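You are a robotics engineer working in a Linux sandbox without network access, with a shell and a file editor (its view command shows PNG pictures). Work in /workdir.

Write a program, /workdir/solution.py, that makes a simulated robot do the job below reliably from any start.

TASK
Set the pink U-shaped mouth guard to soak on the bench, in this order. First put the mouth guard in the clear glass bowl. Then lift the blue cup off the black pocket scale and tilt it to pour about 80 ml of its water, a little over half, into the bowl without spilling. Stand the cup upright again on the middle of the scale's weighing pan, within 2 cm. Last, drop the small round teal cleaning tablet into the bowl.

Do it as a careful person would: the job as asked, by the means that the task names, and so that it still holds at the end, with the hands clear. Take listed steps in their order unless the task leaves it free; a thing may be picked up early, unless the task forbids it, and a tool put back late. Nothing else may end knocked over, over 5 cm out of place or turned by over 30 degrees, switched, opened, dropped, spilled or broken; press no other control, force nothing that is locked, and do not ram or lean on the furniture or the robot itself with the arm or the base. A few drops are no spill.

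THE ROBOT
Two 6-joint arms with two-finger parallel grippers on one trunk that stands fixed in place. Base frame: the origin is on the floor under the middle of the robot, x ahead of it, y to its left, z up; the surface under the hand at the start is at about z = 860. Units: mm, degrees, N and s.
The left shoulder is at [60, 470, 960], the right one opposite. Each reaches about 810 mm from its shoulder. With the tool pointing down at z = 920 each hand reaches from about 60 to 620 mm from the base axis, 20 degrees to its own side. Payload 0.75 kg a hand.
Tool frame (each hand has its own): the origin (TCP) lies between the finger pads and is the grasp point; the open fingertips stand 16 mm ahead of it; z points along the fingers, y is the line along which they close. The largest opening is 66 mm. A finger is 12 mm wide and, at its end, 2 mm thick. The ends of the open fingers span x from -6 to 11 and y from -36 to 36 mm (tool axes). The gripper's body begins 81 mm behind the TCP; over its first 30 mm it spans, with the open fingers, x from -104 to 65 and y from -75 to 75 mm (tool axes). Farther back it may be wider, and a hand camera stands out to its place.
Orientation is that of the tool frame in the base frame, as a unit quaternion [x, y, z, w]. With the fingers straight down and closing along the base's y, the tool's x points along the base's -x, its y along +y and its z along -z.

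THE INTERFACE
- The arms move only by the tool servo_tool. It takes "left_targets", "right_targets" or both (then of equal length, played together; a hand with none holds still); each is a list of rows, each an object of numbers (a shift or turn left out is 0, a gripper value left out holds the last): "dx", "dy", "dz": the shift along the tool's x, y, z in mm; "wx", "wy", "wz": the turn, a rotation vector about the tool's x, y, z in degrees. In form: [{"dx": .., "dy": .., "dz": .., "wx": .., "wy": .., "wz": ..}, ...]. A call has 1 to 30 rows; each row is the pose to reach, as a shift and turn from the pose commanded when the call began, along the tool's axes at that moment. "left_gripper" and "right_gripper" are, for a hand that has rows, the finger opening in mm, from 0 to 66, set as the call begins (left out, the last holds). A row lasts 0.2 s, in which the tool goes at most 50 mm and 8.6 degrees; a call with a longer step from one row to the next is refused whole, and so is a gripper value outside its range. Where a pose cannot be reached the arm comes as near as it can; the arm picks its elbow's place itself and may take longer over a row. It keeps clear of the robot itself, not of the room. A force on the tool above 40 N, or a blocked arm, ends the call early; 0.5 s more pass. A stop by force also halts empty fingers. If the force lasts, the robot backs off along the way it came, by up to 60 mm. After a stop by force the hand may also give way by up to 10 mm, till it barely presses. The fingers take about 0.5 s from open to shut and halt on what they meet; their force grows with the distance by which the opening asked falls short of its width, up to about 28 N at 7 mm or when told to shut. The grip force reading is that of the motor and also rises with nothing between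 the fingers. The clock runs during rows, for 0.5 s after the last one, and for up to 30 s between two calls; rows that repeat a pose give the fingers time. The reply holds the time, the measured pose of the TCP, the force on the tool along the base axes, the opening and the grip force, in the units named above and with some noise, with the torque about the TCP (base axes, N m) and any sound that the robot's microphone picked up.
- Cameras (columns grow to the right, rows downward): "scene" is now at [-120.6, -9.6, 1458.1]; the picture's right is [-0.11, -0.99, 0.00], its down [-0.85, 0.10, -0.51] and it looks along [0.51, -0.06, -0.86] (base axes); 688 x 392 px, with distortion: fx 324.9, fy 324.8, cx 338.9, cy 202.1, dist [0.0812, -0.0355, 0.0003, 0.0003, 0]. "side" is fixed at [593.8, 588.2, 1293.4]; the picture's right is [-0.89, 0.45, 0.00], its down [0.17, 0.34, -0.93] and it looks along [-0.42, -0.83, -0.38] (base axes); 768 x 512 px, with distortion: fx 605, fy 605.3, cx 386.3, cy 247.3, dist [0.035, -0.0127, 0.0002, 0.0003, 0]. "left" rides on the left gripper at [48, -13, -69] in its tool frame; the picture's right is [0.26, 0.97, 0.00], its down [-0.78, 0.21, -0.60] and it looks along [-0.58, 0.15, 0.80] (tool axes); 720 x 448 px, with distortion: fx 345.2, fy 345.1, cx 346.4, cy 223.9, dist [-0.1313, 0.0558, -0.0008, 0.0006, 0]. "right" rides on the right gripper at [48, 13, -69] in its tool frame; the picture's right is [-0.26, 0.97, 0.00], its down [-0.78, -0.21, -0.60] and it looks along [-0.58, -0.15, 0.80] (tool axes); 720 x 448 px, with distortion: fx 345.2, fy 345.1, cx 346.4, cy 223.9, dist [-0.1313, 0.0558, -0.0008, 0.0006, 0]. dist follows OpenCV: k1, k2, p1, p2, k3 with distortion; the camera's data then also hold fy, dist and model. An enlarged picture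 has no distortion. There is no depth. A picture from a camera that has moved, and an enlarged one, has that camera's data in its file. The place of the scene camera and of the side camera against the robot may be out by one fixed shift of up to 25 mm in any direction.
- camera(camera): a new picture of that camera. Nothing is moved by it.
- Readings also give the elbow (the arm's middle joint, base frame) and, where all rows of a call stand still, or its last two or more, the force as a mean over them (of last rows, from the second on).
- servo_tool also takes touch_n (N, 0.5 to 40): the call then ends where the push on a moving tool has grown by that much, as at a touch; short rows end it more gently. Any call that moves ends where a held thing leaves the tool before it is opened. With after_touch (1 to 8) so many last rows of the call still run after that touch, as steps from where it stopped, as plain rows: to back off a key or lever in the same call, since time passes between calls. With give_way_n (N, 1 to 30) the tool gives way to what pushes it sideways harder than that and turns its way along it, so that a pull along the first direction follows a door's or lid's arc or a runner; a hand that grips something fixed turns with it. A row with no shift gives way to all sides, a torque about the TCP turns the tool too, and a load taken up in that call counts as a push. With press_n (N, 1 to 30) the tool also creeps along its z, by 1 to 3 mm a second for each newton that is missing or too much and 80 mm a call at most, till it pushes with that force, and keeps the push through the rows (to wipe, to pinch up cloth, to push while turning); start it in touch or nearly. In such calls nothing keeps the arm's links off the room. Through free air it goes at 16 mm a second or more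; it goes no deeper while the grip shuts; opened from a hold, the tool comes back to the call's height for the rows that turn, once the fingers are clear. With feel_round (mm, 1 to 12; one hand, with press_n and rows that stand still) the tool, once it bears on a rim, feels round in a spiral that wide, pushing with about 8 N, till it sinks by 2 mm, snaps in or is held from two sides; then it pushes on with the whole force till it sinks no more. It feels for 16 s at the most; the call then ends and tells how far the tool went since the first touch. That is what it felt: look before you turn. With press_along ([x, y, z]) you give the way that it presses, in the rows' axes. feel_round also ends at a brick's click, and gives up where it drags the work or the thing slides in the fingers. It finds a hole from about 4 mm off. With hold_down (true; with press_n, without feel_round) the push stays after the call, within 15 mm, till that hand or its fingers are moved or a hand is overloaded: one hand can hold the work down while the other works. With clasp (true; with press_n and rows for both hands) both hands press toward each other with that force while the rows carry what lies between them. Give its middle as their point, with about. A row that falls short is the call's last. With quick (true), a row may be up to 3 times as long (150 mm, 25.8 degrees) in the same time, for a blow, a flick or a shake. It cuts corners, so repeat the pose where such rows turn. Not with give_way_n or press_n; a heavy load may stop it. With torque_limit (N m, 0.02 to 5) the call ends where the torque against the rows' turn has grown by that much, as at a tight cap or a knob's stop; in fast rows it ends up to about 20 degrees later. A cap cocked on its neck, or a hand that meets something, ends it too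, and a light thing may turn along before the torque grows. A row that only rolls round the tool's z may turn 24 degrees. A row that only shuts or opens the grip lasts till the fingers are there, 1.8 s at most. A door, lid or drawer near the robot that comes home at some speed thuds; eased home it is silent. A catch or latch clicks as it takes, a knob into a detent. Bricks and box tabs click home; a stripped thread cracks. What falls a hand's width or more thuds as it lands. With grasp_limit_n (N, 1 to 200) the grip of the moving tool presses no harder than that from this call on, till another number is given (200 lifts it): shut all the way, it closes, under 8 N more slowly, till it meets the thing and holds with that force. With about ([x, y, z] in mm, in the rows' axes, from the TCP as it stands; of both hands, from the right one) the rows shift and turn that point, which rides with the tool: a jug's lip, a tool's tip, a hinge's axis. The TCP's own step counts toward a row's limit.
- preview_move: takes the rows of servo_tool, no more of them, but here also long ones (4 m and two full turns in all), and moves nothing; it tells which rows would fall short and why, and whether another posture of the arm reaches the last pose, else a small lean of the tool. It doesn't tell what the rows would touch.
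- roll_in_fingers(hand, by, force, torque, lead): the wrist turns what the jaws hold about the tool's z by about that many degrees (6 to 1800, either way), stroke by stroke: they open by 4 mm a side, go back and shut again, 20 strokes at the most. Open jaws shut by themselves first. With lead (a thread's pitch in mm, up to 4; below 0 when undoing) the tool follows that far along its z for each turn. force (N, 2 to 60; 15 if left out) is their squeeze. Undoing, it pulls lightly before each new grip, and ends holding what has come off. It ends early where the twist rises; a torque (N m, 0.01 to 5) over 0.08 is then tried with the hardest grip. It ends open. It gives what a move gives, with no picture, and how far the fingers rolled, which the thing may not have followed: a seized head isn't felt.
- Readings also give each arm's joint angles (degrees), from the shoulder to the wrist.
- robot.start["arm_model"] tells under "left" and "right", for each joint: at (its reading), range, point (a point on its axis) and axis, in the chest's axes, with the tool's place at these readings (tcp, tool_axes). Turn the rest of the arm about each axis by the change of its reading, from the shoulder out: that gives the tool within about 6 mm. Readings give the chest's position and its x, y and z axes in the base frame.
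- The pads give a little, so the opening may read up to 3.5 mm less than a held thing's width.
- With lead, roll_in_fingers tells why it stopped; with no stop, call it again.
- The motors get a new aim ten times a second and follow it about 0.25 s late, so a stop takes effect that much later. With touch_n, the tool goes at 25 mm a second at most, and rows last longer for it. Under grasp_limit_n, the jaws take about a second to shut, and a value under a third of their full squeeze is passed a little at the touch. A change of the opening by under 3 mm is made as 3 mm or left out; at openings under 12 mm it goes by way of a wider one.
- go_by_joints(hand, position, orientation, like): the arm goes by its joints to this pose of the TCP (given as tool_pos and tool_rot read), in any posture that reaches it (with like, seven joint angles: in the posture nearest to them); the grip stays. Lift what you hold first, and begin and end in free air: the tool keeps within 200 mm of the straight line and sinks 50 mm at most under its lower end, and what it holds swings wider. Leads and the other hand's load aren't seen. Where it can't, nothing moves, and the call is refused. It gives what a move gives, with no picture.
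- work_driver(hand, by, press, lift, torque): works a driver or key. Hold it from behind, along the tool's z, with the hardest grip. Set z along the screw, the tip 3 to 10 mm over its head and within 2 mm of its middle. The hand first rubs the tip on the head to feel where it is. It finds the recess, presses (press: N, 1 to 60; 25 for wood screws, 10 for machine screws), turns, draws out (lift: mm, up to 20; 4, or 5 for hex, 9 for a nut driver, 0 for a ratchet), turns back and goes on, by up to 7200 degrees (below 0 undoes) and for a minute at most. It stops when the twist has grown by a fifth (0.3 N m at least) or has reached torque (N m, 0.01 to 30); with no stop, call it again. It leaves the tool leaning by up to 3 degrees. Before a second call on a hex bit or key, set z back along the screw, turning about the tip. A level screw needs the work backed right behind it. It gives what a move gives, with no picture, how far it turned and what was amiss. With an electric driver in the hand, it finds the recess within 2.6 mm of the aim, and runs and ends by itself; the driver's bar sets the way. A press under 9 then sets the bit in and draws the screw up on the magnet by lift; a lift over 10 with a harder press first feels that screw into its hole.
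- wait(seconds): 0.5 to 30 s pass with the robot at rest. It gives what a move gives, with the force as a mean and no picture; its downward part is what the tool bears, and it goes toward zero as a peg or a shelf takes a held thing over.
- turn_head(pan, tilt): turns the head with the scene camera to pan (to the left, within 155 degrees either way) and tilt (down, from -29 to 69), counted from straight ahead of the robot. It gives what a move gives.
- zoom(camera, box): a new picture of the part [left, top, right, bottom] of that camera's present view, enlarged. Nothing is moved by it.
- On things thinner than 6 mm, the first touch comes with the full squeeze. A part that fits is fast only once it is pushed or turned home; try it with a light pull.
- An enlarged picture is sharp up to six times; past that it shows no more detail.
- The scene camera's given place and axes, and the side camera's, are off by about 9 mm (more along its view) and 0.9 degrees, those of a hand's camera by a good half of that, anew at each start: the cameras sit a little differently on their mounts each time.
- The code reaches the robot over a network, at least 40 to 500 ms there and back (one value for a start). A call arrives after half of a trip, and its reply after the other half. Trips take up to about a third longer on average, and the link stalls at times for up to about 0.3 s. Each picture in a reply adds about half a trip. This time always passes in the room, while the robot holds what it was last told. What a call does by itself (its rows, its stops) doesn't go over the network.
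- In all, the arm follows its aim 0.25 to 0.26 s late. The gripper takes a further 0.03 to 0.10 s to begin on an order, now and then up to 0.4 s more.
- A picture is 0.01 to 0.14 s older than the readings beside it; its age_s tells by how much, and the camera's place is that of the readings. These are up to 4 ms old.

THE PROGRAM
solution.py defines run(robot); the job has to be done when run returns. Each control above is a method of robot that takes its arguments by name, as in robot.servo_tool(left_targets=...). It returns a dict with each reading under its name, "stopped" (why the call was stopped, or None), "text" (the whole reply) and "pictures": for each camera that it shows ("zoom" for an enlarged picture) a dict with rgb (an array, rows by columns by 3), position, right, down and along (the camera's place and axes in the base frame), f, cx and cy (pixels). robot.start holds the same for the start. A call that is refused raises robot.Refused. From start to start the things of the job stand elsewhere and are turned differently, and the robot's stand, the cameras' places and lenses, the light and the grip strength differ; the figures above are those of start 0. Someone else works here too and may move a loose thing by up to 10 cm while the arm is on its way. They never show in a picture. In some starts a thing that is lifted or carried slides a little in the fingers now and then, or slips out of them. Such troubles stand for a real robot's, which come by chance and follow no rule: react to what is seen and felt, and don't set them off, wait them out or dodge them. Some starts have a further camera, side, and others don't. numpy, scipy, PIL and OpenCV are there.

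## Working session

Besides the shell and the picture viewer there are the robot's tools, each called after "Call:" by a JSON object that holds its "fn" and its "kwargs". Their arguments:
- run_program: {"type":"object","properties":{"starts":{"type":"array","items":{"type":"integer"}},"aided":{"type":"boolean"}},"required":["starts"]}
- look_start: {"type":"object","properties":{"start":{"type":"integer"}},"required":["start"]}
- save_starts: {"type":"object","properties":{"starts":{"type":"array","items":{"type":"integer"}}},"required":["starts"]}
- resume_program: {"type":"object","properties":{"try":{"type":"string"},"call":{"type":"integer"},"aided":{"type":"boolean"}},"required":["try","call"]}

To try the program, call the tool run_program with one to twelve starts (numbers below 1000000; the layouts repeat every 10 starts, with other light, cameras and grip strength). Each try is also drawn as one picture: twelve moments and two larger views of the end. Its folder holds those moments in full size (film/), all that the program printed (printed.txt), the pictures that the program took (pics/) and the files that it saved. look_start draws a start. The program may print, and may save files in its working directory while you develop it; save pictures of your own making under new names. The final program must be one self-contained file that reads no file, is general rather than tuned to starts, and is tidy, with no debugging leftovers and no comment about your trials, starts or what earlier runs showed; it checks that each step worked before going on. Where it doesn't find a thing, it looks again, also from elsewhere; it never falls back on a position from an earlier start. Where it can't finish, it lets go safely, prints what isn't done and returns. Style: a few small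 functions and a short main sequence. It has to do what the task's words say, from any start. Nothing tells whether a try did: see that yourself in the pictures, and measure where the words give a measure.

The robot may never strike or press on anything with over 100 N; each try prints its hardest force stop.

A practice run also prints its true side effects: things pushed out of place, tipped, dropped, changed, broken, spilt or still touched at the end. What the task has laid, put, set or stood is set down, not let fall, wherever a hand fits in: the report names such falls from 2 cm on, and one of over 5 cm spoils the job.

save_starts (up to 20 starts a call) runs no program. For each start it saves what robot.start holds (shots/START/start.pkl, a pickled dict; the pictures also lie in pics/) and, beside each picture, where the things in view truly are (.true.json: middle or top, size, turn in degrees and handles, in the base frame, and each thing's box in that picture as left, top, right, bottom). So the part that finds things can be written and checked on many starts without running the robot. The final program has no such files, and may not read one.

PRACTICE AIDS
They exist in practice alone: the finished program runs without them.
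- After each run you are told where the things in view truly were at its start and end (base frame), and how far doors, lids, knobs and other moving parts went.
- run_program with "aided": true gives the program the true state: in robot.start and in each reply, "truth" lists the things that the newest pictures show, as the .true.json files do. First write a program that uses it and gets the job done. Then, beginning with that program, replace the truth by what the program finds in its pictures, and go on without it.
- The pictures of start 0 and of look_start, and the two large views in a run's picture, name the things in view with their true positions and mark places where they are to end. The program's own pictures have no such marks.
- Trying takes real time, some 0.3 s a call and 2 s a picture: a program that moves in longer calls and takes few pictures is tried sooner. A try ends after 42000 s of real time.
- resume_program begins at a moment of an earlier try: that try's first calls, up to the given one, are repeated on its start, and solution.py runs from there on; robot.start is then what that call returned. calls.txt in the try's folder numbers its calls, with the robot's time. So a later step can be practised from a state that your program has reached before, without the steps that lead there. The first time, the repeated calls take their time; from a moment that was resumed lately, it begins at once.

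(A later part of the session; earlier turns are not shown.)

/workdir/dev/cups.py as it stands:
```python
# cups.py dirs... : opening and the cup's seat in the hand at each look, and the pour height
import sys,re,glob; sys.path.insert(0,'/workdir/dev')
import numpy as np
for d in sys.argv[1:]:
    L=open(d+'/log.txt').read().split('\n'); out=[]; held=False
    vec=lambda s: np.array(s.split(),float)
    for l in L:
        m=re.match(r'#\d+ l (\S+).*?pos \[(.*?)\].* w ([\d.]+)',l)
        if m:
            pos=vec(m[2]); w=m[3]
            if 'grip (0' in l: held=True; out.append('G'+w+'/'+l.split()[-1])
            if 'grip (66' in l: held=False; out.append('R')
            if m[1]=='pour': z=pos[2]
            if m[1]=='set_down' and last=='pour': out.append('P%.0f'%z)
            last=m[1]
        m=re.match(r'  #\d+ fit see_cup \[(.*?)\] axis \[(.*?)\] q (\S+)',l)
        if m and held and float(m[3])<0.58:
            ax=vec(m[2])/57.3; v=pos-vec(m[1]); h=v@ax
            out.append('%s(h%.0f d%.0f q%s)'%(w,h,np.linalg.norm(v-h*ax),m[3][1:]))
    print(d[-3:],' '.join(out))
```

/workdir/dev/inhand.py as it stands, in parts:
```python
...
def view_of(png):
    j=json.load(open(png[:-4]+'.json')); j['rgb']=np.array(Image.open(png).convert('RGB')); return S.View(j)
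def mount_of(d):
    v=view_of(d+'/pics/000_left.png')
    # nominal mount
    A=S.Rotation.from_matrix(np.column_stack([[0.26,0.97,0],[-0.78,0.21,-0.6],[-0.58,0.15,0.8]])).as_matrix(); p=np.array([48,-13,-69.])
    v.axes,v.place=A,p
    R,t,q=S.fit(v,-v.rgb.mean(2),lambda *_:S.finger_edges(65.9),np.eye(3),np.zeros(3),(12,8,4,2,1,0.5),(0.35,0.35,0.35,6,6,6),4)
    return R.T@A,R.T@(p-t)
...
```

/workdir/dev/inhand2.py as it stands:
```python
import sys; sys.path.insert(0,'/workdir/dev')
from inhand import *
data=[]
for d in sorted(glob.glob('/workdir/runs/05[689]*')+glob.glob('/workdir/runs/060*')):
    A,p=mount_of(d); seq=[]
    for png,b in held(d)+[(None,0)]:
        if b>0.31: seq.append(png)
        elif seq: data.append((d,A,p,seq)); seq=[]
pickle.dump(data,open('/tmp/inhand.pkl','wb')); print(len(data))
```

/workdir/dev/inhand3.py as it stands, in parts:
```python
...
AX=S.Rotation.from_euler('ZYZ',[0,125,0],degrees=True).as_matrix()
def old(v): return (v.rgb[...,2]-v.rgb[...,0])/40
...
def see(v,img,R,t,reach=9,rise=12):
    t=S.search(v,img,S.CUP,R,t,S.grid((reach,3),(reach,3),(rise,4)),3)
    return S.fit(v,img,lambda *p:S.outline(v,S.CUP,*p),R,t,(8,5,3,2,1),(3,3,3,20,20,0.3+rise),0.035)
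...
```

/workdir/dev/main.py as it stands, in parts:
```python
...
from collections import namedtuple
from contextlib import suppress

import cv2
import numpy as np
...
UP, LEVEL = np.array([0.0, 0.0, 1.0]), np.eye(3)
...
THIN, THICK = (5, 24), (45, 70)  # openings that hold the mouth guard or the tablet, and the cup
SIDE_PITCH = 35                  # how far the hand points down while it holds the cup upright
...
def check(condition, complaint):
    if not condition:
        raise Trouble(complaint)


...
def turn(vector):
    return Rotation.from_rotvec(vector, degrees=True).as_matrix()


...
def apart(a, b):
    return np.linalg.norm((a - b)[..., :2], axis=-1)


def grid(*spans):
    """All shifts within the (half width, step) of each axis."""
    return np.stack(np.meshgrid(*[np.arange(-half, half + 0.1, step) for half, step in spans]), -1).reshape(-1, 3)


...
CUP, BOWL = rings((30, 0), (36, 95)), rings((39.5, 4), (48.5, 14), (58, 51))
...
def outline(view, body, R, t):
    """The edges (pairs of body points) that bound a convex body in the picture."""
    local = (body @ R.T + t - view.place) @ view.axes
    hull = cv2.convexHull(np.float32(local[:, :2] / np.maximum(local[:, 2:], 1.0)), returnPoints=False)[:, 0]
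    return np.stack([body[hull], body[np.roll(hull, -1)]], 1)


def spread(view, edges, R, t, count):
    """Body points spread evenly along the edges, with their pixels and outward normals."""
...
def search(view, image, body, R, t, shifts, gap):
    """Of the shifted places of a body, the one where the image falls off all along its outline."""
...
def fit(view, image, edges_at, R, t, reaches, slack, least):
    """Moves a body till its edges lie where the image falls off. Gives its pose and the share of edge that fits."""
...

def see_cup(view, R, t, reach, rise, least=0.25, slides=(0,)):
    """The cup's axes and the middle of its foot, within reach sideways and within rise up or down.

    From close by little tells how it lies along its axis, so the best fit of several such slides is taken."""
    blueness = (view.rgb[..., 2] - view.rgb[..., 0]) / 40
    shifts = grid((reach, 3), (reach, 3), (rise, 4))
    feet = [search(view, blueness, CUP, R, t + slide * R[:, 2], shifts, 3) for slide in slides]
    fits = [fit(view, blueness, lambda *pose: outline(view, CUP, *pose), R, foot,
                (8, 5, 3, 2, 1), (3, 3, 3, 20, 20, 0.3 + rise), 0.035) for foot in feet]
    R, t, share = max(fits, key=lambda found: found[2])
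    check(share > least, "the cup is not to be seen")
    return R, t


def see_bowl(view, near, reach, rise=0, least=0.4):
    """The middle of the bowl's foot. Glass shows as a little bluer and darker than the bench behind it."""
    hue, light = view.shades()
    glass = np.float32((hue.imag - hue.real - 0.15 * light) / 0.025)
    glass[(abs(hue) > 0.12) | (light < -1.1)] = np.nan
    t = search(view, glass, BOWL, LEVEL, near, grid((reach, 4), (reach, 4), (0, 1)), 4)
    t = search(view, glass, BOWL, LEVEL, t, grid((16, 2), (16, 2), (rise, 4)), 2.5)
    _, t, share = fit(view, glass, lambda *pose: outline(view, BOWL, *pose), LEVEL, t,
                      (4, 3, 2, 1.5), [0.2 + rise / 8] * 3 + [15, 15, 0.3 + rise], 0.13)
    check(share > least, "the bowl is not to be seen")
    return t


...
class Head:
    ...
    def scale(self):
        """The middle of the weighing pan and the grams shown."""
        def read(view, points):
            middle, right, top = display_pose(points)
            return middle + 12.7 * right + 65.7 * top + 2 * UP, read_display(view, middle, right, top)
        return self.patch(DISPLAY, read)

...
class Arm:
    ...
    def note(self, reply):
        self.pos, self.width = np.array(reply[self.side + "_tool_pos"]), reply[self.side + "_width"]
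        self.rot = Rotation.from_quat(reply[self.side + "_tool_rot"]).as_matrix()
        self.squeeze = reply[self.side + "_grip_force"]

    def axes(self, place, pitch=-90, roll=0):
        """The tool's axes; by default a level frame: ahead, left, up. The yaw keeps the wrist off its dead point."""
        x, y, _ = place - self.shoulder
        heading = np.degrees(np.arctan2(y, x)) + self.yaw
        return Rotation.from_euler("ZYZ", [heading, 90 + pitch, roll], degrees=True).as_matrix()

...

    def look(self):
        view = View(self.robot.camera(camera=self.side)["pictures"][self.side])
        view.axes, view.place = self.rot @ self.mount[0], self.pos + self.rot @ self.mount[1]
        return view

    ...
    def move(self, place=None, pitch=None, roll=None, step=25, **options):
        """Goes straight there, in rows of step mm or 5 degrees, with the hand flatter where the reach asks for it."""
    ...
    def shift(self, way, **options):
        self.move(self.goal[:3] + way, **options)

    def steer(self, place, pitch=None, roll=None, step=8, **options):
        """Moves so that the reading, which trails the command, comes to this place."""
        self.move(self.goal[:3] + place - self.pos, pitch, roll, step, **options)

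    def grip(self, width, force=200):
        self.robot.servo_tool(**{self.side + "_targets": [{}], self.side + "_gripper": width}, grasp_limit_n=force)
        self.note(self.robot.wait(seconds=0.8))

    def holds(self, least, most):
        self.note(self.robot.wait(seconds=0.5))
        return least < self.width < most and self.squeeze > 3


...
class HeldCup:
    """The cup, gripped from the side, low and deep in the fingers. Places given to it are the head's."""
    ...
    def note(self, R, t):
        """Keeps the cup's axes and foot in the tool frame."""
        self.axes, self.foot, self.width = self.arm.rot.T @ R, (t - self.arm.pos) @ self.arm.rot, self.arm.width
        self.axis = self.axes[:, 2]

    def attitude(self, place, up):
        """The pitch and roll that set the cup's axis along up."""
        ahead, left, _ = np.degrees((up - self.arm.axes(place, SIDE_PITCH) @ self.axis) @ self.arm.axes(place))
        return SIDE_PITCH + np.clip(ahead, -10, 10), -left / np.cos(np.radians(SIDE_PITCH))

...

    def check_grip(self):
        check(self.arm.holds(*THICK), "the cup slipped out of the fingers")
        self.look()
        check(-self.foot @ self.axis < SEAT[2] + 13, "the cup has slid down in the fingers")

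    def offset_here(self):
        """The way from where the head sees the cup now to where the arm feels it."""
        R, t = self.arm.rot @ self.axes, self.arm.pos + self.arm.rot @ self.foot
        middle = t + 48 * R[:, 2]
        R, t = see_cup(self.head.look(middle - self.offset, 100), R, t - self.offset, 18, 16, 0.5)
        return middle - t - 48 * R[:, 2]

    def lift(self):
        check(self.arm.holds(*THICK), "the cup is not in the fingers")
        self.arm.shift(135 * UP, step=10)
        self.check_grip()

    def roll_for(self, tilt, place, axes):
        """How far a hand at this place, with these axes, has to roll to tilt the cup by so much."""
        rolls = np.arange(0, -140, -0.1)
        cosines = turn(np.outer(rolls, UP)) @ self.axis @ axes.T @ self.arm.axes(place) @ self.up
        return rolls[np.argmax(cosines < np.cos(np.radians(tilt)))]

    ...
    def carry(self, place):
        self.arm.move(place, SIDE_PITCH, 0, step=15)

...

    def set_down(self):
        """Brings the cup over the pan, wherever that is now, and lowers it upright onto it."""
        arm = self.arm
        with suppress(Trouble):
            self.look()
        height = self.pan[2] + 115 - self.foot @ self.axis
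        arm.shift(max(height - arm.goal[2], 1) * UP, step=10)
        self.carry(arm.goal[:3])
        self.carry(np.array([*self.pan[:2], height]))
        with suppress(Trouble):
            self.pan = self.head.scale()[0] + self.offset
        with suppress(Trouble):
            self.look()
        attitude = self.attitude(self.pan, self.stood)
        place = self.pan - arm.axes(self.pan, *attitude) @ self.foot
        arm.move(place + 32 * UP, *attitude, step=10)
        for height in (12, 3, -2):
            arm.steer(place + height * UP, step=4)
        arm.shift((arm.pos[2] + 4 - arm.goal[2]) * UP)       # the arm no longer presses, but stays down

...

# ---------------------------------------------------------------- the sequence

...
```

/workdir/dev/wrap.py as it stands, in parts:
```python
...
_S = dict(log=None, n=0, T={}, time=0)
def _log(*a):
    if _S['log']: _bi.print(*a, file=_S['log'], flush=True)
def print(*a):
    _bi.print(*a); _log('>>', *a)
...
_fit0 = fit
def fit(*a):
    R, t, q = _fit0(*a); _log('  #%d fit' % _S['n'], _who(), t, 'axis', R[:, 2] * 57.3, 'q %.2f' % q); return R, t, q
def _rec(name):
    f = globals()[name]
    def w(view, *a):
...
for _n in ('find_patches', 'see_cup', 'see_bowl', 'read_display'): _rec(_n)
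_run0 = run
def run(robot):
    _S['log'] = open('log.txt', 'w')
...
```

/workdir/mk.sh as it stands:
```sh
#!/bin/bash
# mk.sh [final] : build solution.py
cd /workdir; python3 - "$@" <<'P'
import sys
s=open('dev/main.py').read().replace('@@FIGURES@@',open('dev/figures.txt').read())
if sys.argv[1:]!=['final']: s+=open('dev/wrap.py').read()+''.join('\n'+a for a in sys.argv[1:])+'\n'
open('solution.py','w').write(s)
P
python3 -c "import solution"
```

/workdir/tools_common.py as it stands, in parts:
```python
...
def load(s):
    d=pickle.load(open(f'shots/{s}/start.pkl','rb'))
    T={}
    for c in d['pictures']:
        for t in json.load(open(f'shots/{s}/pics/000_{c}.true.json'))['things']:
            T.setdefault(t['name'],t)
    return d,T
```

```bash
cd /workdir; export OMP_NUM_THREADS=1; python3 - <<'P'
s=open('dev/inhand2.py').read().replace("runs/060*","runs/06[01]*").replace("b>0.31","b>0.31 and 'start751' not in d")
open('dev/inhand2.py','w').write(s)
P
python3 dev/inhand2.py; cat > dev/inhand5.py <<'P'
import sys; sys.path.insert(0,'/workdir/dev')
from inhand3 import *
def vis(v,R,t):
    _,px,_=S.spread(v,S.outline(v,S.CUP,R,t),R,t,240)
    return ((px>3)&(px<v.size-4)).all(1).mean()
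def cands(v,R,t,slides,tips):
    img=old(v); out=[]
    for tip in tips:
        T=S.turn(tip*AX[:,1]); piv=t-(t@R[:,2])*R[:,2]
        for s in slides:
            r=see(v,img,T@R,piv+T@(t-piv+s*R[:,2]),9,2); out.append((*r,vis(v,*r[:2])))
    return out
def desc(o):
    R,t=o[:2]; h=-t@R[:,2]; return np.array([h,-(t+h*R[:,2])[0],*(R[:2,2]*57.3),o[2]*100,o[3]*100,o[2]/max(o[3],1e-3)*100])
def wide(a):
    png,A,p=a; v=view_of(png); v.axes,v.place=AX@A,AX@p
    return np.array([desc(o) for o in cands(v,np.eye(3),-np.array([17,0,25.]),np.arange(6,-76,-3),(0,-8,8,-16,16,-24,24))])
if __name__=='__main__':
    jobs=[(png,A,p) for d,A,p,seq in data for png in seq[::2]]
    for src,d in (('061_start751','063_start751'),('061_start758','062_start758'),('056_start425','057_start425')):
        A,p=mount_of('/workdir/runs/'+src); jobs+=[(png,A,p) for png in sorted(glob.glob('/workdir/runs/%s/pics/*_left.png'%d))[:3 if '057' in d else 9]]
    A,p=mount_of('/workdir/runs/061_start751'); jobs+=[(png,A,p) for png in sorted(glob.glob('/workdir/runs/061_start751/pics/*_left.png'))[7:]]
    with Pool(2) as P: res=P.map(wide,jobs)
    pickle.dump((jobs,res),open('/tmp/wide.pkl','wb'))
P
time python3 dev/inhand5.py; cat > /tmp/b.py <<'P'
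import pickle,numpy as np
np.set_printoptions(precision=0,suppress=True,linewidth=200)
jobs,res=pickle.load(open('/tmp/wide.pkl','rb'))
f=lambda x:' '.join('%3.0f'%a for a in x)
rat=[]
for (png,*_),r in zip(jobs,res):
    n=r[:5]; a=n[n[:,4].argmax()]; picks=[r[k.argmax()] for k in (r[:,4],r[:,6],r[:,4]-0.5*r[:,5])]
    odd=any(abs(p[0]-a[0])>4 for p in picks); rat.append(a[6])
    if odd or a[6]<62: print(png[14:26],png[-12:-9],'|',f(a),'|',' | '.join(f(p) for p in picks))
print(len(jobs),np.sort(rat))
P
python3 /tmp/b.py
```

```text
41
056_start203 123 |  28  22   3   1  36  55  66 |  30  22   6  -0  37  55  67 |  49  20   6  -0  33  43  76 |  49  20   6  -0  33  43  76
056_start204 094 |  25  15  -1  -0  35  58  59 |  25  15  -1  -0  35  58  59 |  25  15  -1  -0  35  58  59 |  25  15  -1  -0  35  58  59
056_start204 121 |  27  18   3  -1  34  58  58 |  27  17   3  -0  35  58  61 |  27  17   3  -0  35  58  61 |  27  17   3  -0  35  58  61
056_start426 096 |  27  15   2  -1  39  67  58 |  27  15   2  -1  40  67  59 |  27  15   2  -1  40  67  59 |  27  15   2  -1  40  67  59
056_start426 123 |  31  20   6  -0  37  64  58 |  32  20   7  -0  43  64  68 |  32  20   7  -0  43  64  68 |  32  20   7  -0  43  64  68
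056_start429 093 |  27  18   5  -0  41  63  65 |  27  18   5  -0  43  63  68 |  46  16   5  -0  39  53  73 |  46  16   5  -0  39  53  73
056_start429 104 |  27  23   3   1  35  56  63 |  31  21   8  -0  42  57  75 |  45  19   9  -0  39  51  76 |  31  21   8  -0  42  57  75
056_start429 120 |  27  23   3   1  32  55  59 |  31  21   8  -0  40  57  71 |  31  21   8  -0  40  57  71 |  31  21   8  -0  40  57  71
058_start530 119 |  25  15   1  -1  37  61  61 |  26  14  -1  -1  41  57  72 |  26  14  -1  -1  41  57  72 |  26  14  -1  -1  41  57  72
058_start531 093 |  23  16  -0  -1  30  45  65 |  23  16  -0  -1  30  45  65 |  56  12  -0  -1  25  38  66 |  23  16  -0  -1  30  45  65
058_start535 120 |  24  16   1  -1  38  57  66 |  24  16   1  -1  39  57  67 |  51  12   1  -1  34  49  69 |  24  16   1  -1  39  57  67
058_start537 092 |  27  16   1  -1  39  57  69 |  26  16   1  -1  40  60  67 |  32  15   1  -1  39  52  75 |  32  15   1  -1  39  52  75
058_start537 119 |  26  16   1  -1  40  60  67 |  26  16   1  -1  43  61  70 |  46  13   1  -1  38  51  74 |  46  13   1  -1  38  51  74
058_start539 097 |  22  16   0  -1  31  48  65 |  22  16   0  -1  31  48  65 |  50  13   0  -1  30  42  71 |  50  13   0  -1  30  42  71
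058_start539 107 |  22  16   0  -1  30  48  63 |  20  16  -3   0  31  47  67 |  48  13   0  -1  29  41  70 |  54  12   1  -1  29  42  69
058_start539 124 |  22  16   0  -1  30  48  63 |  22  16   0  -1  30  48  63 |  54  12   0  -1  29  42  68 |  54  12   0  -1  29  42  68
059_start641 095 |  26  15   2  -1  29  51  56 |  25  15   2  -1  29  52  56 |  26  15   2  -1  29  51  57 |  26  15   2  -1  29  51  57
059_start641 105 |  25  15   1  -1  37  52  70 |  24  15   2  -1  38  53  72 |  47  12   1  -1  36  50  72 |  24  15   2  -1  38  53  72
059_start641 122 |  25  17   2  -0  30  51  59 |  25  17   2  -0  30  51  59 |  25  17   2  -0  30  51  59 |  25  17   2  -0  30  51  59
059_start642 107 |  26  15   1  -1  40  57  69 |  25  15   1  -1  42  58  73 |  47  12   1  -1  36  49  74 |  25  15   1  -1  42  58  73
059_start644 095 |  26  15   1  -1  37  63  58 |  23  15  -5   1  38  61  62 |  23  15  -5   1  38  61  62 |  23  15  -5   1  38  61  62
059_start644 122 |  26  15   0  -1  37  63  59 |  23  15  -6   1  38  61  62 |  23  15  -6   1  38  61  62 |  23  15  -6   1  38  61  62
059_start646 093 |  25  15   0  -1  32  61  53 |  23  15  -3  -0  34  60  57 |  23  15  -3  -0  34  60  57 |  23  15  -3  -0  34  60  57
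059_start646 120 |  25  15   1  -1  37  61  61 |  25  15   1  -1  37  61  61 |  48  12   2  -1  35  53  66 |  48  12   2  -1  35  53  66
059_start647 301 |  31  19   3  -0  36  43  83 |  51  16   3  -0  37  45  81 |  31  19   3  -0  36  43  83 |  31  19   3  -0  36  43  83
059_start648 097 |  23  14   0  -1  35  58  59 |  23  14   0  -1  35  58  59 |  23  14   0  -1  35  58  59 |  23  14   0  -1  35  58  59
059_start648 124 |  23  14   0  -1  35  58  59 |  23  14   0  -1  35  58  59 |  23  14   0  -1  35  58  59 |  23  14   0  -1  35  58  59
059_start649 144 |  24  15   1  -1  34  55  62 |  25  16   2  -1  35  56  63 |  25  16   2  -1  35  56  63 |  25  16   2  -1  35  56  63
061_start750 104 |  24  15   1  -1  30  42  71 |  27   9  22  -8  31  68  46 |  41  13   1  -1  30  41  74 |  41  13   1  -1  30  41  74
061_start753 096 |  20  18   0  -1  29  45  65 |  20  18   0  -1  29  45  65 |  45  15   5  -2  27  38  70 |  19  18  -4   1  29  42  69
061_start753 106 |  22  20   3  -0  29  40  72 |  22  19   3  -1  30  41  72 |  45  17   3  -1  27  37  74 |  22  19   3  -1  30  41  72
061_start753 123 |  25  24   8  -1  23  34  68 |  87  18   9  -1  26  40  66 |  63  20   9  -1  25  33  75 |  63  20   9  -1  25  33  75
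061_start754 097 |  24  16  -1  -0  28  54  53 |  24  16  -1  -0  28  54  53 |  21  16  -6   0  28  52  54 |  21  16  -6   0  28  52  54
061_start754 125 |  24  16  -0  -0  28  54  53 |  24  16  -0  -0  28  54  53 |  24  16  -0  -0  28  54  53 |  24  16  -0  -0  28  54  53
061_start755 096 |  25  16   1  -1  35  49  73 |  25  16   1  -1  35  49  73 |  51  13   1  -1  33  43  77 |  51  13   1  -1  33  43  77
061_start755 106 |  25  16   1  -1  35  48  73 |  25  16   1  -1  35  48  73 |  51  13   1  -1  33  43  77 |  51  13   1  -1  33  43  77
061_start755 123 |  24  16   1  -1  35  52  67 |  24  16   1  -1  35  52  67 |  56  12   1  -1  34  44  77 |  56  12   1  -1  34  44  77
061_start756 096 |  23  21   5   0  17  31  55 |  85  15   5   0  21  43  49 |  28  21   5   0  17  30  58 |  28  21   5   0  17  30  58
061_start756 107 |  36  22   6   1  18  28  62 |  81  17   6   1  20  37  54 |  71  18   6   1  20  31  64 |  71  18   6   1  20  31  64
061_start756 123 |  24  23   1  -0   2  29   7 |  75  23  13   0  18  19  96 |  75  23  13   0  18  19  96 |  75  23  13   0  18  19  96
061_start758 140 |  25  18   3  -1  38  56  68 |  25  18   3  -1  38  56  68 |  42  16   3  -1  32  47  69 |  25  18   3  -1  38  56  68
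061_start758 150 |  25  18   3  -0  40  57  71 |  25  18   3  -0  41  57  72 |  48  15   3  -0  34  47  72 |  25  18   3  -0  41  57  72
061_start759 092 |  24  17   2  -1  37  55  67 |  24  17   2  -1  37  55  67 |  44  14   2  -1  31  46  68 |  24  17   2  -1  37  55  67
061_start759 120 |  24  22   2   2  28  48  59 |  27  21   6  -0  30  48  62 |  27  21   6  -0  30  48  62 |  27  21   6  -0  30  48  62
063_start751 094 |  24  15   1  -1  35  62  56 |  24  15   1  -1  35  62  56 |  24  15   1  -1  35  62  56 |  24  15   1  -1  35  62  56
063_start751 097 |  25  14  -0  -1  32  63  50 |  24  15   1  -1  33  62  53 |  24  15   1  -1  33  62  53 |  24  15   1  -1  33  62  53
063_start751 099 |  26  14   0  -1  35  63  56 |  26  15   1  -1  36  63  57 |  23  15  -5   1  35  61  58 |  23  15  -5   1  35  61  58
063_start751 101 |  25  15   1  -1  35  63  56 |  26  15   1  -1  36  63  58 |  23  15  -5   1  36  61  59 |  23  15  -5   1  36  61  59
063_start751 104 |  22  28  -8   1  21  40  53 |  66  22 -11  -2  46  58  79 |  66  22 -11  -2  46  58  79 |  66  22 -11  -2  46  58  79
063_start751 106 |  26  28  -8   1  22  40  56 |  66  22 -11  -2  47  59  80 |  66  22 -11  -2  47  59  80 |  66  22 -11  -2  47  59  80
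063_start751 108 |  26  28  -7   2  21  40  54 |  66  22 -11  -2  49  60  83 |  66  22 -11  -2  49  60  83 |  66  22 -11  -2  49  60  83
063_start751 110 |  27  28  -7   2  22  40  54 |  67  22 -11  -2  50  59  84 |  66  22 -11  -2  50  58  85 |  66  22 -11  -2  50  58  85
062_start758 095 |  23  14   1  -1  30  57  52 |  23  14   1  -1  30  57  52 |  23  14   1  -1  30  57  52 |  23  14   1  -1  30  57  52
062_start758 097 |  23  14   1  -1  32  57  57 |  23  14   1  -1  32  57  57 |  23  14   1  -1  32  57  57 |  23  14   1  -1  32  57  57
062_start758 099 |  34  15  -2  -0  32  48  67 |  38  14  -3  -0  35  47  74 |  38  14  -3  -0  35  47  74 |  38  14  -3  -0  35  47  74
062_start758 107 |  16  15   1   2   7  52  13 |  77  21 -29   1  28  56  50 |  75  27 -32   2  26  38  68 |  75  27 -32   2  26  38  68
062_start758 109 |  19  19  -2  -2   5  53   9 | 105  26   2   4  24  48  50 | 105  26   2   4  24  48  50 | 105  26   2   4  24  48  50
057_start425 102 |  36  23   1   1  21  50  42 |  95  14   2   1  47  50  94 |  95  14   2   1  47  50  94 |  95  14   2   1  47  50  94
057_start425 104 |  35  23   1   1  20  49  41 |  95  14   2   1  46  50  92 |  95  14   2   1  46  50  93 |  95  14   2   1  46  50  93
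057_start425 111 |  31  24   1   1  21  51  41 |  95  14   2   1  46  50  91 |  95  14   2   1  46  50  91 |  95  14   2   1  46  50  91
061_start751 096 |  20  28  -4  -1  11  42  25 |  70  23 -18   1  51  62  81 |  70  23 -18   1  51  62  81 |  70  23 -18   1  51  62  81
061_start751 098 |  19  29  -4  -2  10  42  23 |  70  23 -18   1  51  62  82 |  70  23 -18   1  51  62  82 |  70  23 -18   1  51  62  82
061_start751 105 |  20  28  -4  -1  10  43  22 |  70  23 -18   1  52  62  83 |  70  23 -18   1  52  62  83 |  70  23 -18   1  52  62  83
143 [ 7.  9. 13. 22. 23. 25. 41. 41. 42. 50. 52. 53. 53. 53. 53. 54. 54. 55. 56. 56. 56. 56. 56. 57. 58. 58. 58. 58. 59. 59. 59. 59. 59. 59. 59. 61. 61. 62. 62. 62. 62. 62. 62. 63. 63. 63. 63. 63. 63.
 63. 63. 63. 64. 64. 64. 64. 64. 64. 64. 64. 65. 65. 65. 65. 65. 65. 65. 66. 66. 66. 66. 66. 66. 67. 67. 67. 67. 67. 67. 67. 67. 67. 68. 68. 68. 68. 68. 69. 69. 69. 69. 69. 69. 69. 70. 70. 70. 70.
 70. 70. 70. 70. 71. 71. 71. 71. 72. 72. 72. 72. 73. 73. 73. 73. 73. 73. 73. 73. 73. 74. 74. 74. 74. 75. 75. 75. 75. 77. 77. 78. 78. 78. 79. 80. 80. 81. 83. 83. 90. 90. 91. 92. 92.]
real	3m49.639s
user	7m32.501s
sys	0m0.140s
```

```bash
cd /workdir; cp dev/main.py dev/main_061.py; python3 - <<'P'
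s=open('dev/main.py').read()
def rep(a,b):
    global s
    assert s.count(a)==1,a
    s=s.replace(a,b)
def between(a,b,new):
    global s
    i=s.index(a); j=s.index(b,i); s=s[:i]+new+s[j:]
rep('from contextlib import suppress\n','from contextlib import suppress\nfrom itertools import product\n')
between('def see_cup(','def see_bowl(','''def fit_cup(view, R, t, reach, rise):
    blueness = (view.rgb[..., 2] - view.rgb[..., 0]) / 40
    t = search(view, blueness, CUP, R, t, grid((reach, 3), (reach, 3), (rise, 4)), 3)
    return fit(view, blueness, lambda *pose: outline(view, CUP, *pose), R, t,
               (8, 5, 3, 2, 1), (3, 3, 3, 20, 20, 0.3 + rise), 0.035)


def see_cup(view, R, t, reach, rise, least=0.25):
    """The cup's axes and the middle of its foot, within reach sideways and within rise up or down."""
    R, t, share = fit_cup(view, R, t, reach, rise)
    check(share > least, "the cup is not to be seen")
    return R, t


''')
rep('''        self.axes, self.foot, self.width = self.arm.rot.T @ R, (t - self.arm.pos) @ self.arm.rot, self.arm.width
''','''        self.axes, self.foot = self.arm.rot.T @ R, (t - self.arm.pos) @ self.arm.rot
''')
between('''    def look(self):
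        """Measures how''','    def check_grip','''    def foot_now(self):
        return self.arm.pos + self.arm.rot @ self.foot

    def look(self):
        """Measures how the cup sits in the fingers: near its last seat, or else slid down and swung between them."""
        arm, view, fits = self.arm, self.arm.look(), []
        for slides, swings in ((range(-6, 7, 3), [0]), (range(-6, 76, 3), range(-32, 17, 8))):
            for slide, swing in product(slides, swings):
                rot = arm.rot @ turn([0, swing, 0])
                R, t, share = fit_cup(view, rot @ self.axes, arm.pos + rot @ (self.foot - slide * self.axis), 9, 2)
                fits.append((share - np.linalg.norm(t - self.foot_now()) / 500, R, t))
            merit, R, t = max(fits, key=lambda item: item[0])
            if merit > 0.26:
                break
        check(merit > 0.12, "the cup is not to be seen")
        self.note(R, t)

''')
rep('R, t = self.arm.rot @ self.axes, self.arm.pos + self.arm.rot @ self.foot','R, t = self.arm.rot @ self.axes, self.foot_now()')
between('    def lift(self):','    def roll_for','''    def lift(self):
        """Lifts the cup and feels whether it comes along: if it slides, its taper pushes the fingers apart."""
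        arm, width = self.arm, self.arm.width
        check(arm.holds(*THICK), "the cup is not in the fingers")
        for _ in range(8):
            arm.shift(17 * UP, step=10)
            check(-2.5 < arm.width - width < 1.3, "the cup has slid down in the fingers")
        self.check_grip()

''')
between('    def set_down(self):','# ---------------------------------------------------------------- the sequence','''    def bring_back(self):
        """Brings the cup over the pan, wherever that is now."""
        arm, height = self.arm, self.pan[2] + 115 - self.foot @ self.axis
        arm.shift(max(height - arm.goal[2], 1) * UP, step=10)
        self.carry(arm.goal[:3])
        self.carry(np.array([*self.pan[:2], height]))
        with suppress(Trouble):
            self.pan = self.head.scale()[0] + self.offset
        with suppress(Trouble):
            self.look()

    def set_down(self):
        """Lowers the cup upright onto the pan, till it is down or the arm begins to press."""
        arm, attitude = self.arm, self.attitude(self.pan, self.stood)
        place = self.pan - arm.axes(self.pan, *attitude) @ self.foot
        arm.move(place + 32 * UP, *attitude, step=10)
        for height in (12, 3, -2, -2, -2):
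            if place[2] + height + 3 < arm.pos[2] < arm.goal[2] + 15:
                arm.steer(place + height * UP, step=4)
        arm.shift((arm.pos[2] + 4 - arm.goal[2]) * UP)       # the arm no longer presses, but stays down

    def release(self):
        """Draws the open fingers back, between the pan and the cup's wider part."""
        arm, frame = self.arm, self.arm.axes(self.arm.pos)
        depth, _, height = (arm.pos - self.foot_now()) @ frame
        free = arm.pos - frame @ [max(depth - 15, 0), 0, height - 27]
        arm.grip(66)
        arm.cup = None
        for back, rise in ((0, 0), (14, 0), (30, 1), (48, 4), (70, 8)):
            arm.steer(free + frame @ [-back, 0, rise], min(arm.goal[3], SIDE_PITCH), step=5)

    def stand(self):
        """Stands the cup on the pan and lets go of it. A hand that has lost the cup only rises off it."""
        arm = self.arm
        if not arm.holds(*THICK):
            arm.grip(min(arm.width + 15, 66))
            arm.cup = None
            return arm.shift(arm.axes(arm.pos) @ [-20, 0, 100], step=10)
        with suppress(Trouble):
            self.look()
        if np.linalg.norm(self.foot_now() - self.pan) > 60:
            self.bring_back()
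        if np.linalg.norm(self.foot_now() - self.pan) > 8:
            self.set_down()
        self.release()


''')
rep('np.clip(ahead, -10, 10)','np.clip(ahead, -10, 35)')
open('dev/main.py','w').write(s)

w=open('dev/wrap.py').read()
w=w.replace("""    R, t, q = _fit0(*a); _log(""","""    R, t, q = _fit0(*a)
    if _S.get('quiet') is not None: _S['quiet'].append(q); return R, t, q
    _log(""")
w=w.replace("_run0 = run\n","""_look0 = HeldCup.look
def _look(s):
    _S['quiet'] = []
    try: _look0(s)
    finally:
        q = _S.pop('quiet'); h = -s.foot @ s.axis
        _log('  #%d inhand w %.1f h %.0f d %.0f swing %.0f q %.2f n %d' % (_S['n'], s.arm.width, h, np.linalg.norm(s.foot + h * s.axis), np.degrees(np.arctan2(s.axis[2], -s.axis[0])) + 35, max(q), len(q)))
HeldCup.look = _look
_run0 = run
""")
open('dev/wrap.py','w').write(w)
open('dev/cups.py','w').write('''import sys,re
for d in sys.argv[1:]:
    out=[]
    for l in open(d+'/log.txt'):
        if ' l grip (0' in l: out.append('G'+l.split()[-3])
        if ' l grip (66' in l: out.append('R')
        if l.startswith('>> Trouble'): out.append('T')
        if 'inhand' in l: x=l.split(); out.append('%s(h%s d%s s%s q%s%s)'%(x[3],x[5],x[7],x[9],x[11][1:],'*'*(x[13]!='5')))
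    print(d[-3:],*out)
''')
P
./mk.sh; awk 'length>120' dev/main.py
```

```text
(no output)
```

Call:
{"fn": "run_program", "kwargs": {"starts": [751,758,756], "aided": true}}

```text
start 751: the program ran to its end; ended at 181 s after 170 calls; force stops 0; side effects: rinse cup tipped; spilled 149 ml or g; something was spilt; picture: runs/064_start751/film.png
truly, at the start (base frame, mm): mouth guard middle [395.0, -142.0, 865.0], turned 158.0 degrees; glass blending bowl middle [491.0, 72.0, 885.0], turned 76.0 degrees; rinse cup middle [478.0, 217.0, 927.0], turned -94.0 degrees; pocket scale pan top [478.0, 217.0, 879.0], turned -94.0 degrees; cleaning tablet middle [492.0, -259.0, 864.0], turned 76.0 degrees; tare button middle [412.0, 187.0, 879.0], slid to -0.0 (shut 0.0, open 3.0); pocket scale middle [458.0, 218.0, 869.0], turned -94.0 degrees; lipstick cap middle [645.0, 165.0, 910.0], turned -94.0 degrees; lipstick middle [645.0, 165.0, 893.0], turned -94.0 degrees; bronzer compact lid middle [638.0, 65.0, 872.0], turned to -0.0 degrees (shut 0.0, open 120.0); bronzer compact middle [638.0, 65.0, 864.0], turned -94.0 degrees; battery test button middle [605.0, -240.0, 883.0], slid to -0.0 (shut 0.0, open 3.0)
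truly, at the end (base frame, mm): mouth guard middle [493.0, 74.0, 870.0], turned 136.0 degrees; glass blending bowl middle [491.0, 71.0, 885.0], turned 76.0 degrees; rinse cup middle [565.0, 139.0, 892.0], turned 76.0 degrees; pocket scale pan top [478.0, 217.0, 879.0], turned -94.0 degrees; cleaning tablet middle [492.0, -259.0, 864.0], turned 76.0 degrees; pocket scale middle [458.0, 218.0, 869.0], turned -94.0 degrees; tare button middle [411.0, 188.0, 879.0], slid to -0.0 (shut 0.0, open 3.0); lipstick cap middle [653.0, 164.0, 910.0], turned -92.0 degrees; lipstick middle [653.0, 164.0, 893.0], turned -92.0 degrees; bronzer compact lid middle [638.0, 65.0, 872.0], turned to -0.0 degrees (shut 0.0, open 120.0); bronzer compact middle [638.0, 65.0, 864.0], turned -94.0 degrees; bangle middle [650.0, 383.0, 867.0], turned -94.0 degrees; comb middle [733.0, 220.0, 862.0], turned 1.0 degrees; jewelry dish middle [651.0, 405.0, 868.0], turned -94.0 degrees; silver ring middle [636.0, 447.0, 867.0], turned -94.0 degrees; gold ring middle [666.0, 444.0, 866.0], turned -94.0 degrees
truly, parts that move: tare button slides from 0 (shut) to 3 (open) mm: -0 at the start, -0 to -0 on the way, -0 at the end; bronzer compact lid turns from 0 (shut) to 120 (open) degrees: -0 at the start, -0 to -0 on the way, -0 at the end; battery test button slides from 0 (shut) to 3 (open) mm: -0 at the start, -0 to -0 on the way, -0 at the end; saturday morning lid turns from 0 (shut) to 110 (open) degrees: -0 at the start, -0 to -0 on the way, -0 at the end; friday morning lid turns from 0 (shut) to 110 (open) degrees: -0 at the start, -0 to -0 on the way, -0 at the end; thursday morning lid turns from 0 (shut) to 110 (open) degrees: -0 at the start, -0 to -0 on the way, -0 at the end; wednesday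 morning lid turns from 0 (shut) to 110 (open) degrees: -0 at the start, -0 to -0 on the way, -0 at the end; tuesday morning lid turns from 0 (shut) to 110 (open) degrees: -0 at the start, -0 to -0 on the way, -0 at the end
Trouble in pouring the water and standing the cup back: the left arm was held up.
Trouble in pouring the water and standing the cup back: the cup is not to be seen.
Trouble in pouring the water and standing the cup back: the cup is not to be seen.
Trouble in pouring the water and standing the cup back: the cup is not to be seen.
Trouble in pouring the water and standing the cup back: the cup is not to be seen.
Trouble in pouring the water and standing the cup back: the cup is not to be seen.
Not done: pouring the water and standing the cup back; keeping the mouth guard in the water; dropping the tablet in the bowl.

start 758: the program ran to its end; ended at 265 s after 175 calls; force stops 0; side effects: none; picture: runs/064_start758/film.png
truly, at the start (base frame, mm): mouth guard middle [281.0, -207.0, 865.0], turned 0.0 degrees; glass blending bowl middle [417.0, -36.0, 885.0], turned 127.0 degrees; rinse cup middle [444.0, 135.0, 927.0], turned -96.0 degrees; pocket scale pan top [444.0, 135.0, 879.0], turned -96.0 degrees; cleaning tablet middle [441.0, -192.0, 864.0], turned -107.0 degrees; tare button middle [377.0, 108.0, 879.0], slid to -0.0 (shut 0.0, open 3.0); pocket scale middle [424.0, 137.0, 869.0], turned -96.0 degrees; lipstick cap middle [609.0, 79.0, 910.0], turned -96.0 degrees; lipstick middle [609.0, 79.0, 893.0], turned -96.0 degrees; bronzer compact lid middle [599.0, -21.0, 872.0], turned to -0.0 degrees (shut 0.0, open 120.0); bronzer compact middle [599.0, -21.0, 864.0], turned -96.0 degrees; battery test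 button middle [557.0, -325.0, 883.0], slid to -0.0 (shut 0.0, open 3.0)
truly, at the end (base frame, mm): mouth guard middle [408.0, -51.0, 874.0], turned 142.0 degrees; glass blending bowl middle [414.0, -39.0, 885.0], turned 126.0 degrees; rinse cup middle [444.0, 137.0, 927.0], turned -97.0 degrees; pocket scale pan top [444.0, 135.0, 879.0], turned -96.0 degrees; cleaning tablet middle [414.0, -40.0, 881.0], turned 173.0 degrees; wednesday morning lid middle [524.0, -496.0, 884.0], turned to -0.0 degrees (shut 0.0, open 110.0); tuesday morning lid middle [527.0, -470.0, 884.0], turned to -0.0 degrees (shut 0.0, open 110.0); thursday morning lid middle [522.0, -522.0, 884.0], turned to -0.0 degrees (shut 0.0, open 110.0); monday morning lid middle [529.0, -443.0, 884.0], turned to -0.0 degrees (shut 0.0, open 110.0); friday morning lid middle [519.0, -548.0, 884.0], turned to -0.0 degrees (shut 0.0, open 110.0); sunday morning lid middle [532.0, -417.0, 884.0], turned to -0.0 degrees (shut 0.0, open 110.0); saturday morning lid middle [516.0, -575.0, 884.0], turned to -0.0 degrees (shut 0.0, open 110.0); morning pill organizer middle [527.0, -496.0, 871.0], turned -96.0 degrees; distilled water bottle cap middle [645.0, 437.0, 1021.0], turned -96.0 degrees; vitamin tablet middle [513.0, -646.0, 867.0], turned -96.0 degrees; battery test button middle [557.0, -325.0, 883.0], slid to -0.0 (shut 0.0, open 3.0)
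truly, parts that move: tare button slides from 0 (shut) to 3 (open) mm: -0 at the start, -0 to -0 on the way, -0 at the end; bronzer compact lid turns from 0 (shut) to 120 (open) degrees: -0 at the start, -0 to -0 on the way, -0 at the end; battery test button slides from 0 (shut) to 3 (open) mm: -0 at the start, -0 to -0 on the way, -0 at the end; wednesday morning lid turns from 0 (shut) to 110 (open) degrees: -0 at the start, -0 to -0 on the way, -0 at the end; tuesday morning lid turns from 0 (shut) to 110 (open) degrees: -0 at the start, -0 to -0 on the way, -0 at the end; thursday morning lid turns from 0 (shut) to 110 (open) degrees: -0 at the start, -0 to -0 on the way, -0 at the end; monday morning lid turns from 0 (shut) to 110 (open) degrees: -0 at the start, -0 to -0 on the way, -0 at the end; friday morning lid turns from 0 (shut) to 110 (open) degrees: -0 at the start, -0 to -0 on the way, -0 at the end
Poured 76 g; the cup stands 2 mm off the middle.
Done.

start 756: the program ran to its end; ended at 258 s after 175 calls; force stops 0; side effects: none; picture: runs/064_start756/film.png
truly, at the start (base frame, mm): mouth guard middle [333.0, -307.0, 865.0], turned -123.0 degrees; glass blending bowl middle [375.0, -131.0, 885.0], turned -86.0 degrees; rinse cup middle [440.0, 82.0, 927.0], turned -96.0 degrees; pocket scale pan top [440.0, 82.0, 879.0], turned -96.0 degrees; cleaning tablet middle [478.0, -225.0, 864.0], turned -27.0 degrees; tare button middle [372.0, 55.0, 879.0], slid to -0.0 (shut 0.0, open 3.0); pocket scale middle [420.0, 84.0, 869.0], turned -96.0 degrees; lipstick cap middle [605.0, 25.0, 910.0], turned -96.0 degrees; battery test button middle [552.0, -378.0, 883.0], slid to -0.0 (shut 0.0, open 3.0); lipstick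 middle [605.0, 25.0, 893.0], turned -96.0 degrees; bronzer compact lid middle [595.0, -74.0, 872.0], turned to -0.0 degrees (shut 0.0, open 120.0); bronzer compact middle [595.0, -74.0, 864.0], turned -96.0 degrees; battery tester middle [586.0, -360.0, 877.0], turned -96.0 degrees; sunday morning lid middle [527.0, -470.0, 884.0], turned to -0.0 degrees (shut 0.0, open 110.0); top middle bench drawer middle [452.0, -120.0, 713.0], slid to 0.0 (shut 0.0, open 359.0); aa battery middle [658.0, -239.0, 866.0], turned -96.0 degrees
truly, at the end (base frame, mm): mouth guard middle [361.0, -132.0, 879.0], turned 109.0 degrees; glass blending bowl middle [375.0, -131.0, 885.0], turned -86.0 degrees; rinse cup middle [437.0, 83.0, 927.0], turned -97.0 degrees; pocket scale pan top [439.0, 82.0, 879.0], turned -96.0 degrees; cleaning tablet middle [390.0, -131.0, 869.0], turned -97.0 degrees; monday morning lid middle [524.0, -496.0, 884.0], turned to -0.0 degrees (shut 0.0, open 110.0); sunday morning lid middle [527.0, -470.0, 884.0], turned to -0.0 degrees (shut 0.0, open 110.0); tuesday morning lid middle [522.0, -522.0, 884.0], turned to -0.0 degrees (shut 0.0, open 110.0); wednesday morning lid middle [519.0, -549.0, 884.0], turned to -0.0 degrees (shut 0.0, open 110.0); thursday morning lid middle [516.0, -575.0, 884.0], turned to -0.0 degrees (shut 0.0, open 110.0); friday morning lid middle [514.0, -601.0, 884.0], turned to -0.0 degrees (shut 0.0, open 110.0); morning pill organizer middle [521.0, -549.0, 871.0], turned -96.0 degrees; saturday morning lid middle [511.0, -628.0, 884.0], turned to -0.0 degrees (shut 0.0, open 110.0); distilled water bottle cap middle [641.0, 384.0, 1021.0], turned -96.0 degrees; battery test button middle [552.0, -378.0, 883.0], slid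 to -0.0 (shut 0.0, open 3.0); distilled water bottle middle [641.0, 384.0, 943.0], turned -96.0 degrees
truly, parts that move: tare button slides from 0 (shut) to 3 (open) mm: -0 at the start, -0 to -0 on the way, -0 at the end; battery test button slides from 0 (shut) to 3 (open) mm: -0 at the start, -0 to -0 on the way, -0 at the end; bronzer compact lid turns from 0 (shut) to 120 (open) degrees: -0 at the start, -0 to -0 on the way, -0 at the end; sunday morning lid turns from 0 (shut) to 110 (open) degrees: -0 at the start, -0 to -0 on the way, -0 at the end; top middle bench drawer slides from 0 (shut) to 359 (open) mm: 0 at the start, 0 to 0 on the way, 0 at the end; monday morning lid turns from 0 (shut) to 110 (open) degrees: -0 at the start, -0 to -0 on the way, -0 at the end; tuesday morning lid turns from 0 (shut) to 110 (open) degrees: -0 at the start, -0 to -0 on the way, -0 at the end; wednesday morning lid turns from 0 (shut) to 110 (open) degrees: -0 at the start, -0 to -0 on the way, -0 at the end
Poured 89 g; the cup stands 3 mm off the middle.
Done.
```

```bash
cd /workdir/runs; python3 ../dev/cups.py 064*; awk '/l grip \(0/{f=1} f' 064_start751/log.txt | cut -c1-150 | head -22; awk '/l grip \(0/{f=1} f' 064_start758/log.txt | cut -c1-150 | head -18; sed -n 74,86p 064_start751/calls.txt | tr '\n' ';'
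```

```text
751 G56.7 T T T T T T
756 G56.3 56.3(h26 d16 s1 q.26*) 56.3(h27 d16 s1 q.25*) 56.3(h26 d16 s2 q.26*) 56.2(h23 d16 s2 q.25*) 56.2(h23 d17 s1 q.25*) R
758 G56.0 56.0(h24 d15 s0 q.34) 56.0(h23 d15 s-1 q.36) 56.0(h28 d18 s4 q.34) 56.0(h28 d17 s3 q.34) 56.0(h28 d18 s3 q.31) R
#75 l grip (0, 16) pos [495.1 198.8 908. ] w 56.7 sq 15.7
#77 l lift pos [493.7 199.  908. ] att [33.8 -1.1] lag [ 0.4  0.7 17. ] w 56.7 F [ 0.  1. -8.]
      true c [480. 215. 940.] tilt 2 #78
#78 l lift pos [492.3 199.8 919.5] att [33.8 -1.1] lag [ 1.8 -0.1 22.5] w 56.7 F [  0.   1. -11.]
      true c [482. 214. 956.] tilt 2 #79
#79 l lift pos [492.9 199.5 935.9] att [33.8 -1.1] lag [ 1.2  0.2 23.1] w 56.7 F [  2.   1. -11.]
      true c [482. 215. 973.] tilt 2 #80
#80 l lift pos [493.4 200.1 951.6] att [33.8 -1.1] lag [ 0.7 -0.4 24.4] w 56.7 F [  0.  -1. -11.]
      true c [483. 214. 990.] tilt 2 #81
#81 l lift pos [494.1 199.7 969.2] att [33.8 -1.1] lag [-0.   0.  23.8] w 56.7 F [ -0.  -1. -11.]
   STOPPED stopped in row 2 (left hand): the held thing left the tool; the commanded pose is now the measured one
   TEXT stopped in row 2 (left hand): the held thing left the tool; the commanded pose is now the measured one
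      true c [488. 211. 934.] tilt 27 #82
#82 l lift pos [ 497.3  199.1 1000. ] att [34.6 -2.2] lag [0. 0. 0.] w 16.2 F [ 0. -1.  1.]
>> Trouble in pouring the water and standing the cup back: the left arm was held up.
#85 l grip (15.0,) pos [ 497.9  199.6 1000.7] w 15.1 sq 0.3
      true c [565. 139. 892.] tilt 87 #86
#86 l stand pos [ 485.1  213.9 1083.5] att [34.6 -2.2] lag [-0.2  0.9 16.5] w 15.1 F [-0. -1. -9.]
  #87 patch scale' [422.9 221.4] [24.6 53.6]
  #88 patch scale' [422.5 220.9] [21.8 51.2]
  grams 0
  #90 fit fit_cup [431.2 188.7 845.6] axis [ 0.3 -2.  57.3] q 0.13
#75 l grip (0, 16) pos [459.1 130.2 907.2] w 56.0 sq 13.8
#77 l lift pos [458.4 130.7 908.7] att [35.  -0.9] lag [ 4.1 -0.7 20.3] w 56.0 F [-0. -0. -7.]
      true c [446. 134. 935.] tilt 4 #78
#78 l lift pos [457.6 132.  916.3] att [35.  -0.9] lag [ 4.9 -2.  29.7] w 56.0 F [  1.  -1. -11.]
      true c [447. 135. 951.] tilt 4 #79
#79 l lift pos [457.8 132.  933.6] att [35.  -0.9] lag [ 4.7 -2.  29.4] w 56.0 F [ -1.  -2. -12.]
      true c [447. 135. 967.] tilt 4 #80
#80 l lift pos [458.6 131.9 950.4] att [35.  -0.9] lag [ 3.9 -1.9 29.6] w 56.0 F [  0.  -2. -10.]
      true c [448. 136. 984.] tilt 4 #81
#81 l lift pos [459.3 131.8 968. ] att [35.  -0.9] lag [ 3.2 -1.8 29. ] w 56.0 F [  1.  -2. -12.]
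      true c [ 450.  135. 1000.] tilt 5 #82
#82 l lift pos [460.8 130.4 984.9] att [35.  -0.9] lag [ 1.7 -0.4 29.1] w 56.0 F [  0.  -1. -12.]
      true c [ 451.  135. 1017.] tilt 5 #83
#83 l lift pos [ 461.6  129.9 1002.3] att [35.  -0.9] lag [ 0.9  0.1 28.7] w 56.0 F [  0.  -2. -11.]
      true c [ 451.  135. 1033.] tilt 5 #84
#84 l lift pos [ 461.6  130.1 1018.6] att [35.  -0.9] lag [ 0.9 -0.1 29.4] w 56.0 F [  1.  -2. -11.]
  #86 inhand w 56.0 h 24 d 15 swing 0 q 0.34 n 5
      true c [ 396.  126. 1007.] tilt 3 #87
74 96.0 s servo_tool;75 97.5 s wait;76 98.8 s wait;77 100.0 s servo_tool;78 101.3 s servo_tool;79 102.5 s servo_tool;80 103.7 s servo_tool;81 104.9 s servo_tool;82 107.9 s servo_tool;83 109.2 s wait;84 110.4 s servo_tool;85 112.0 s wait;86 115.0 s servo_tool;
```

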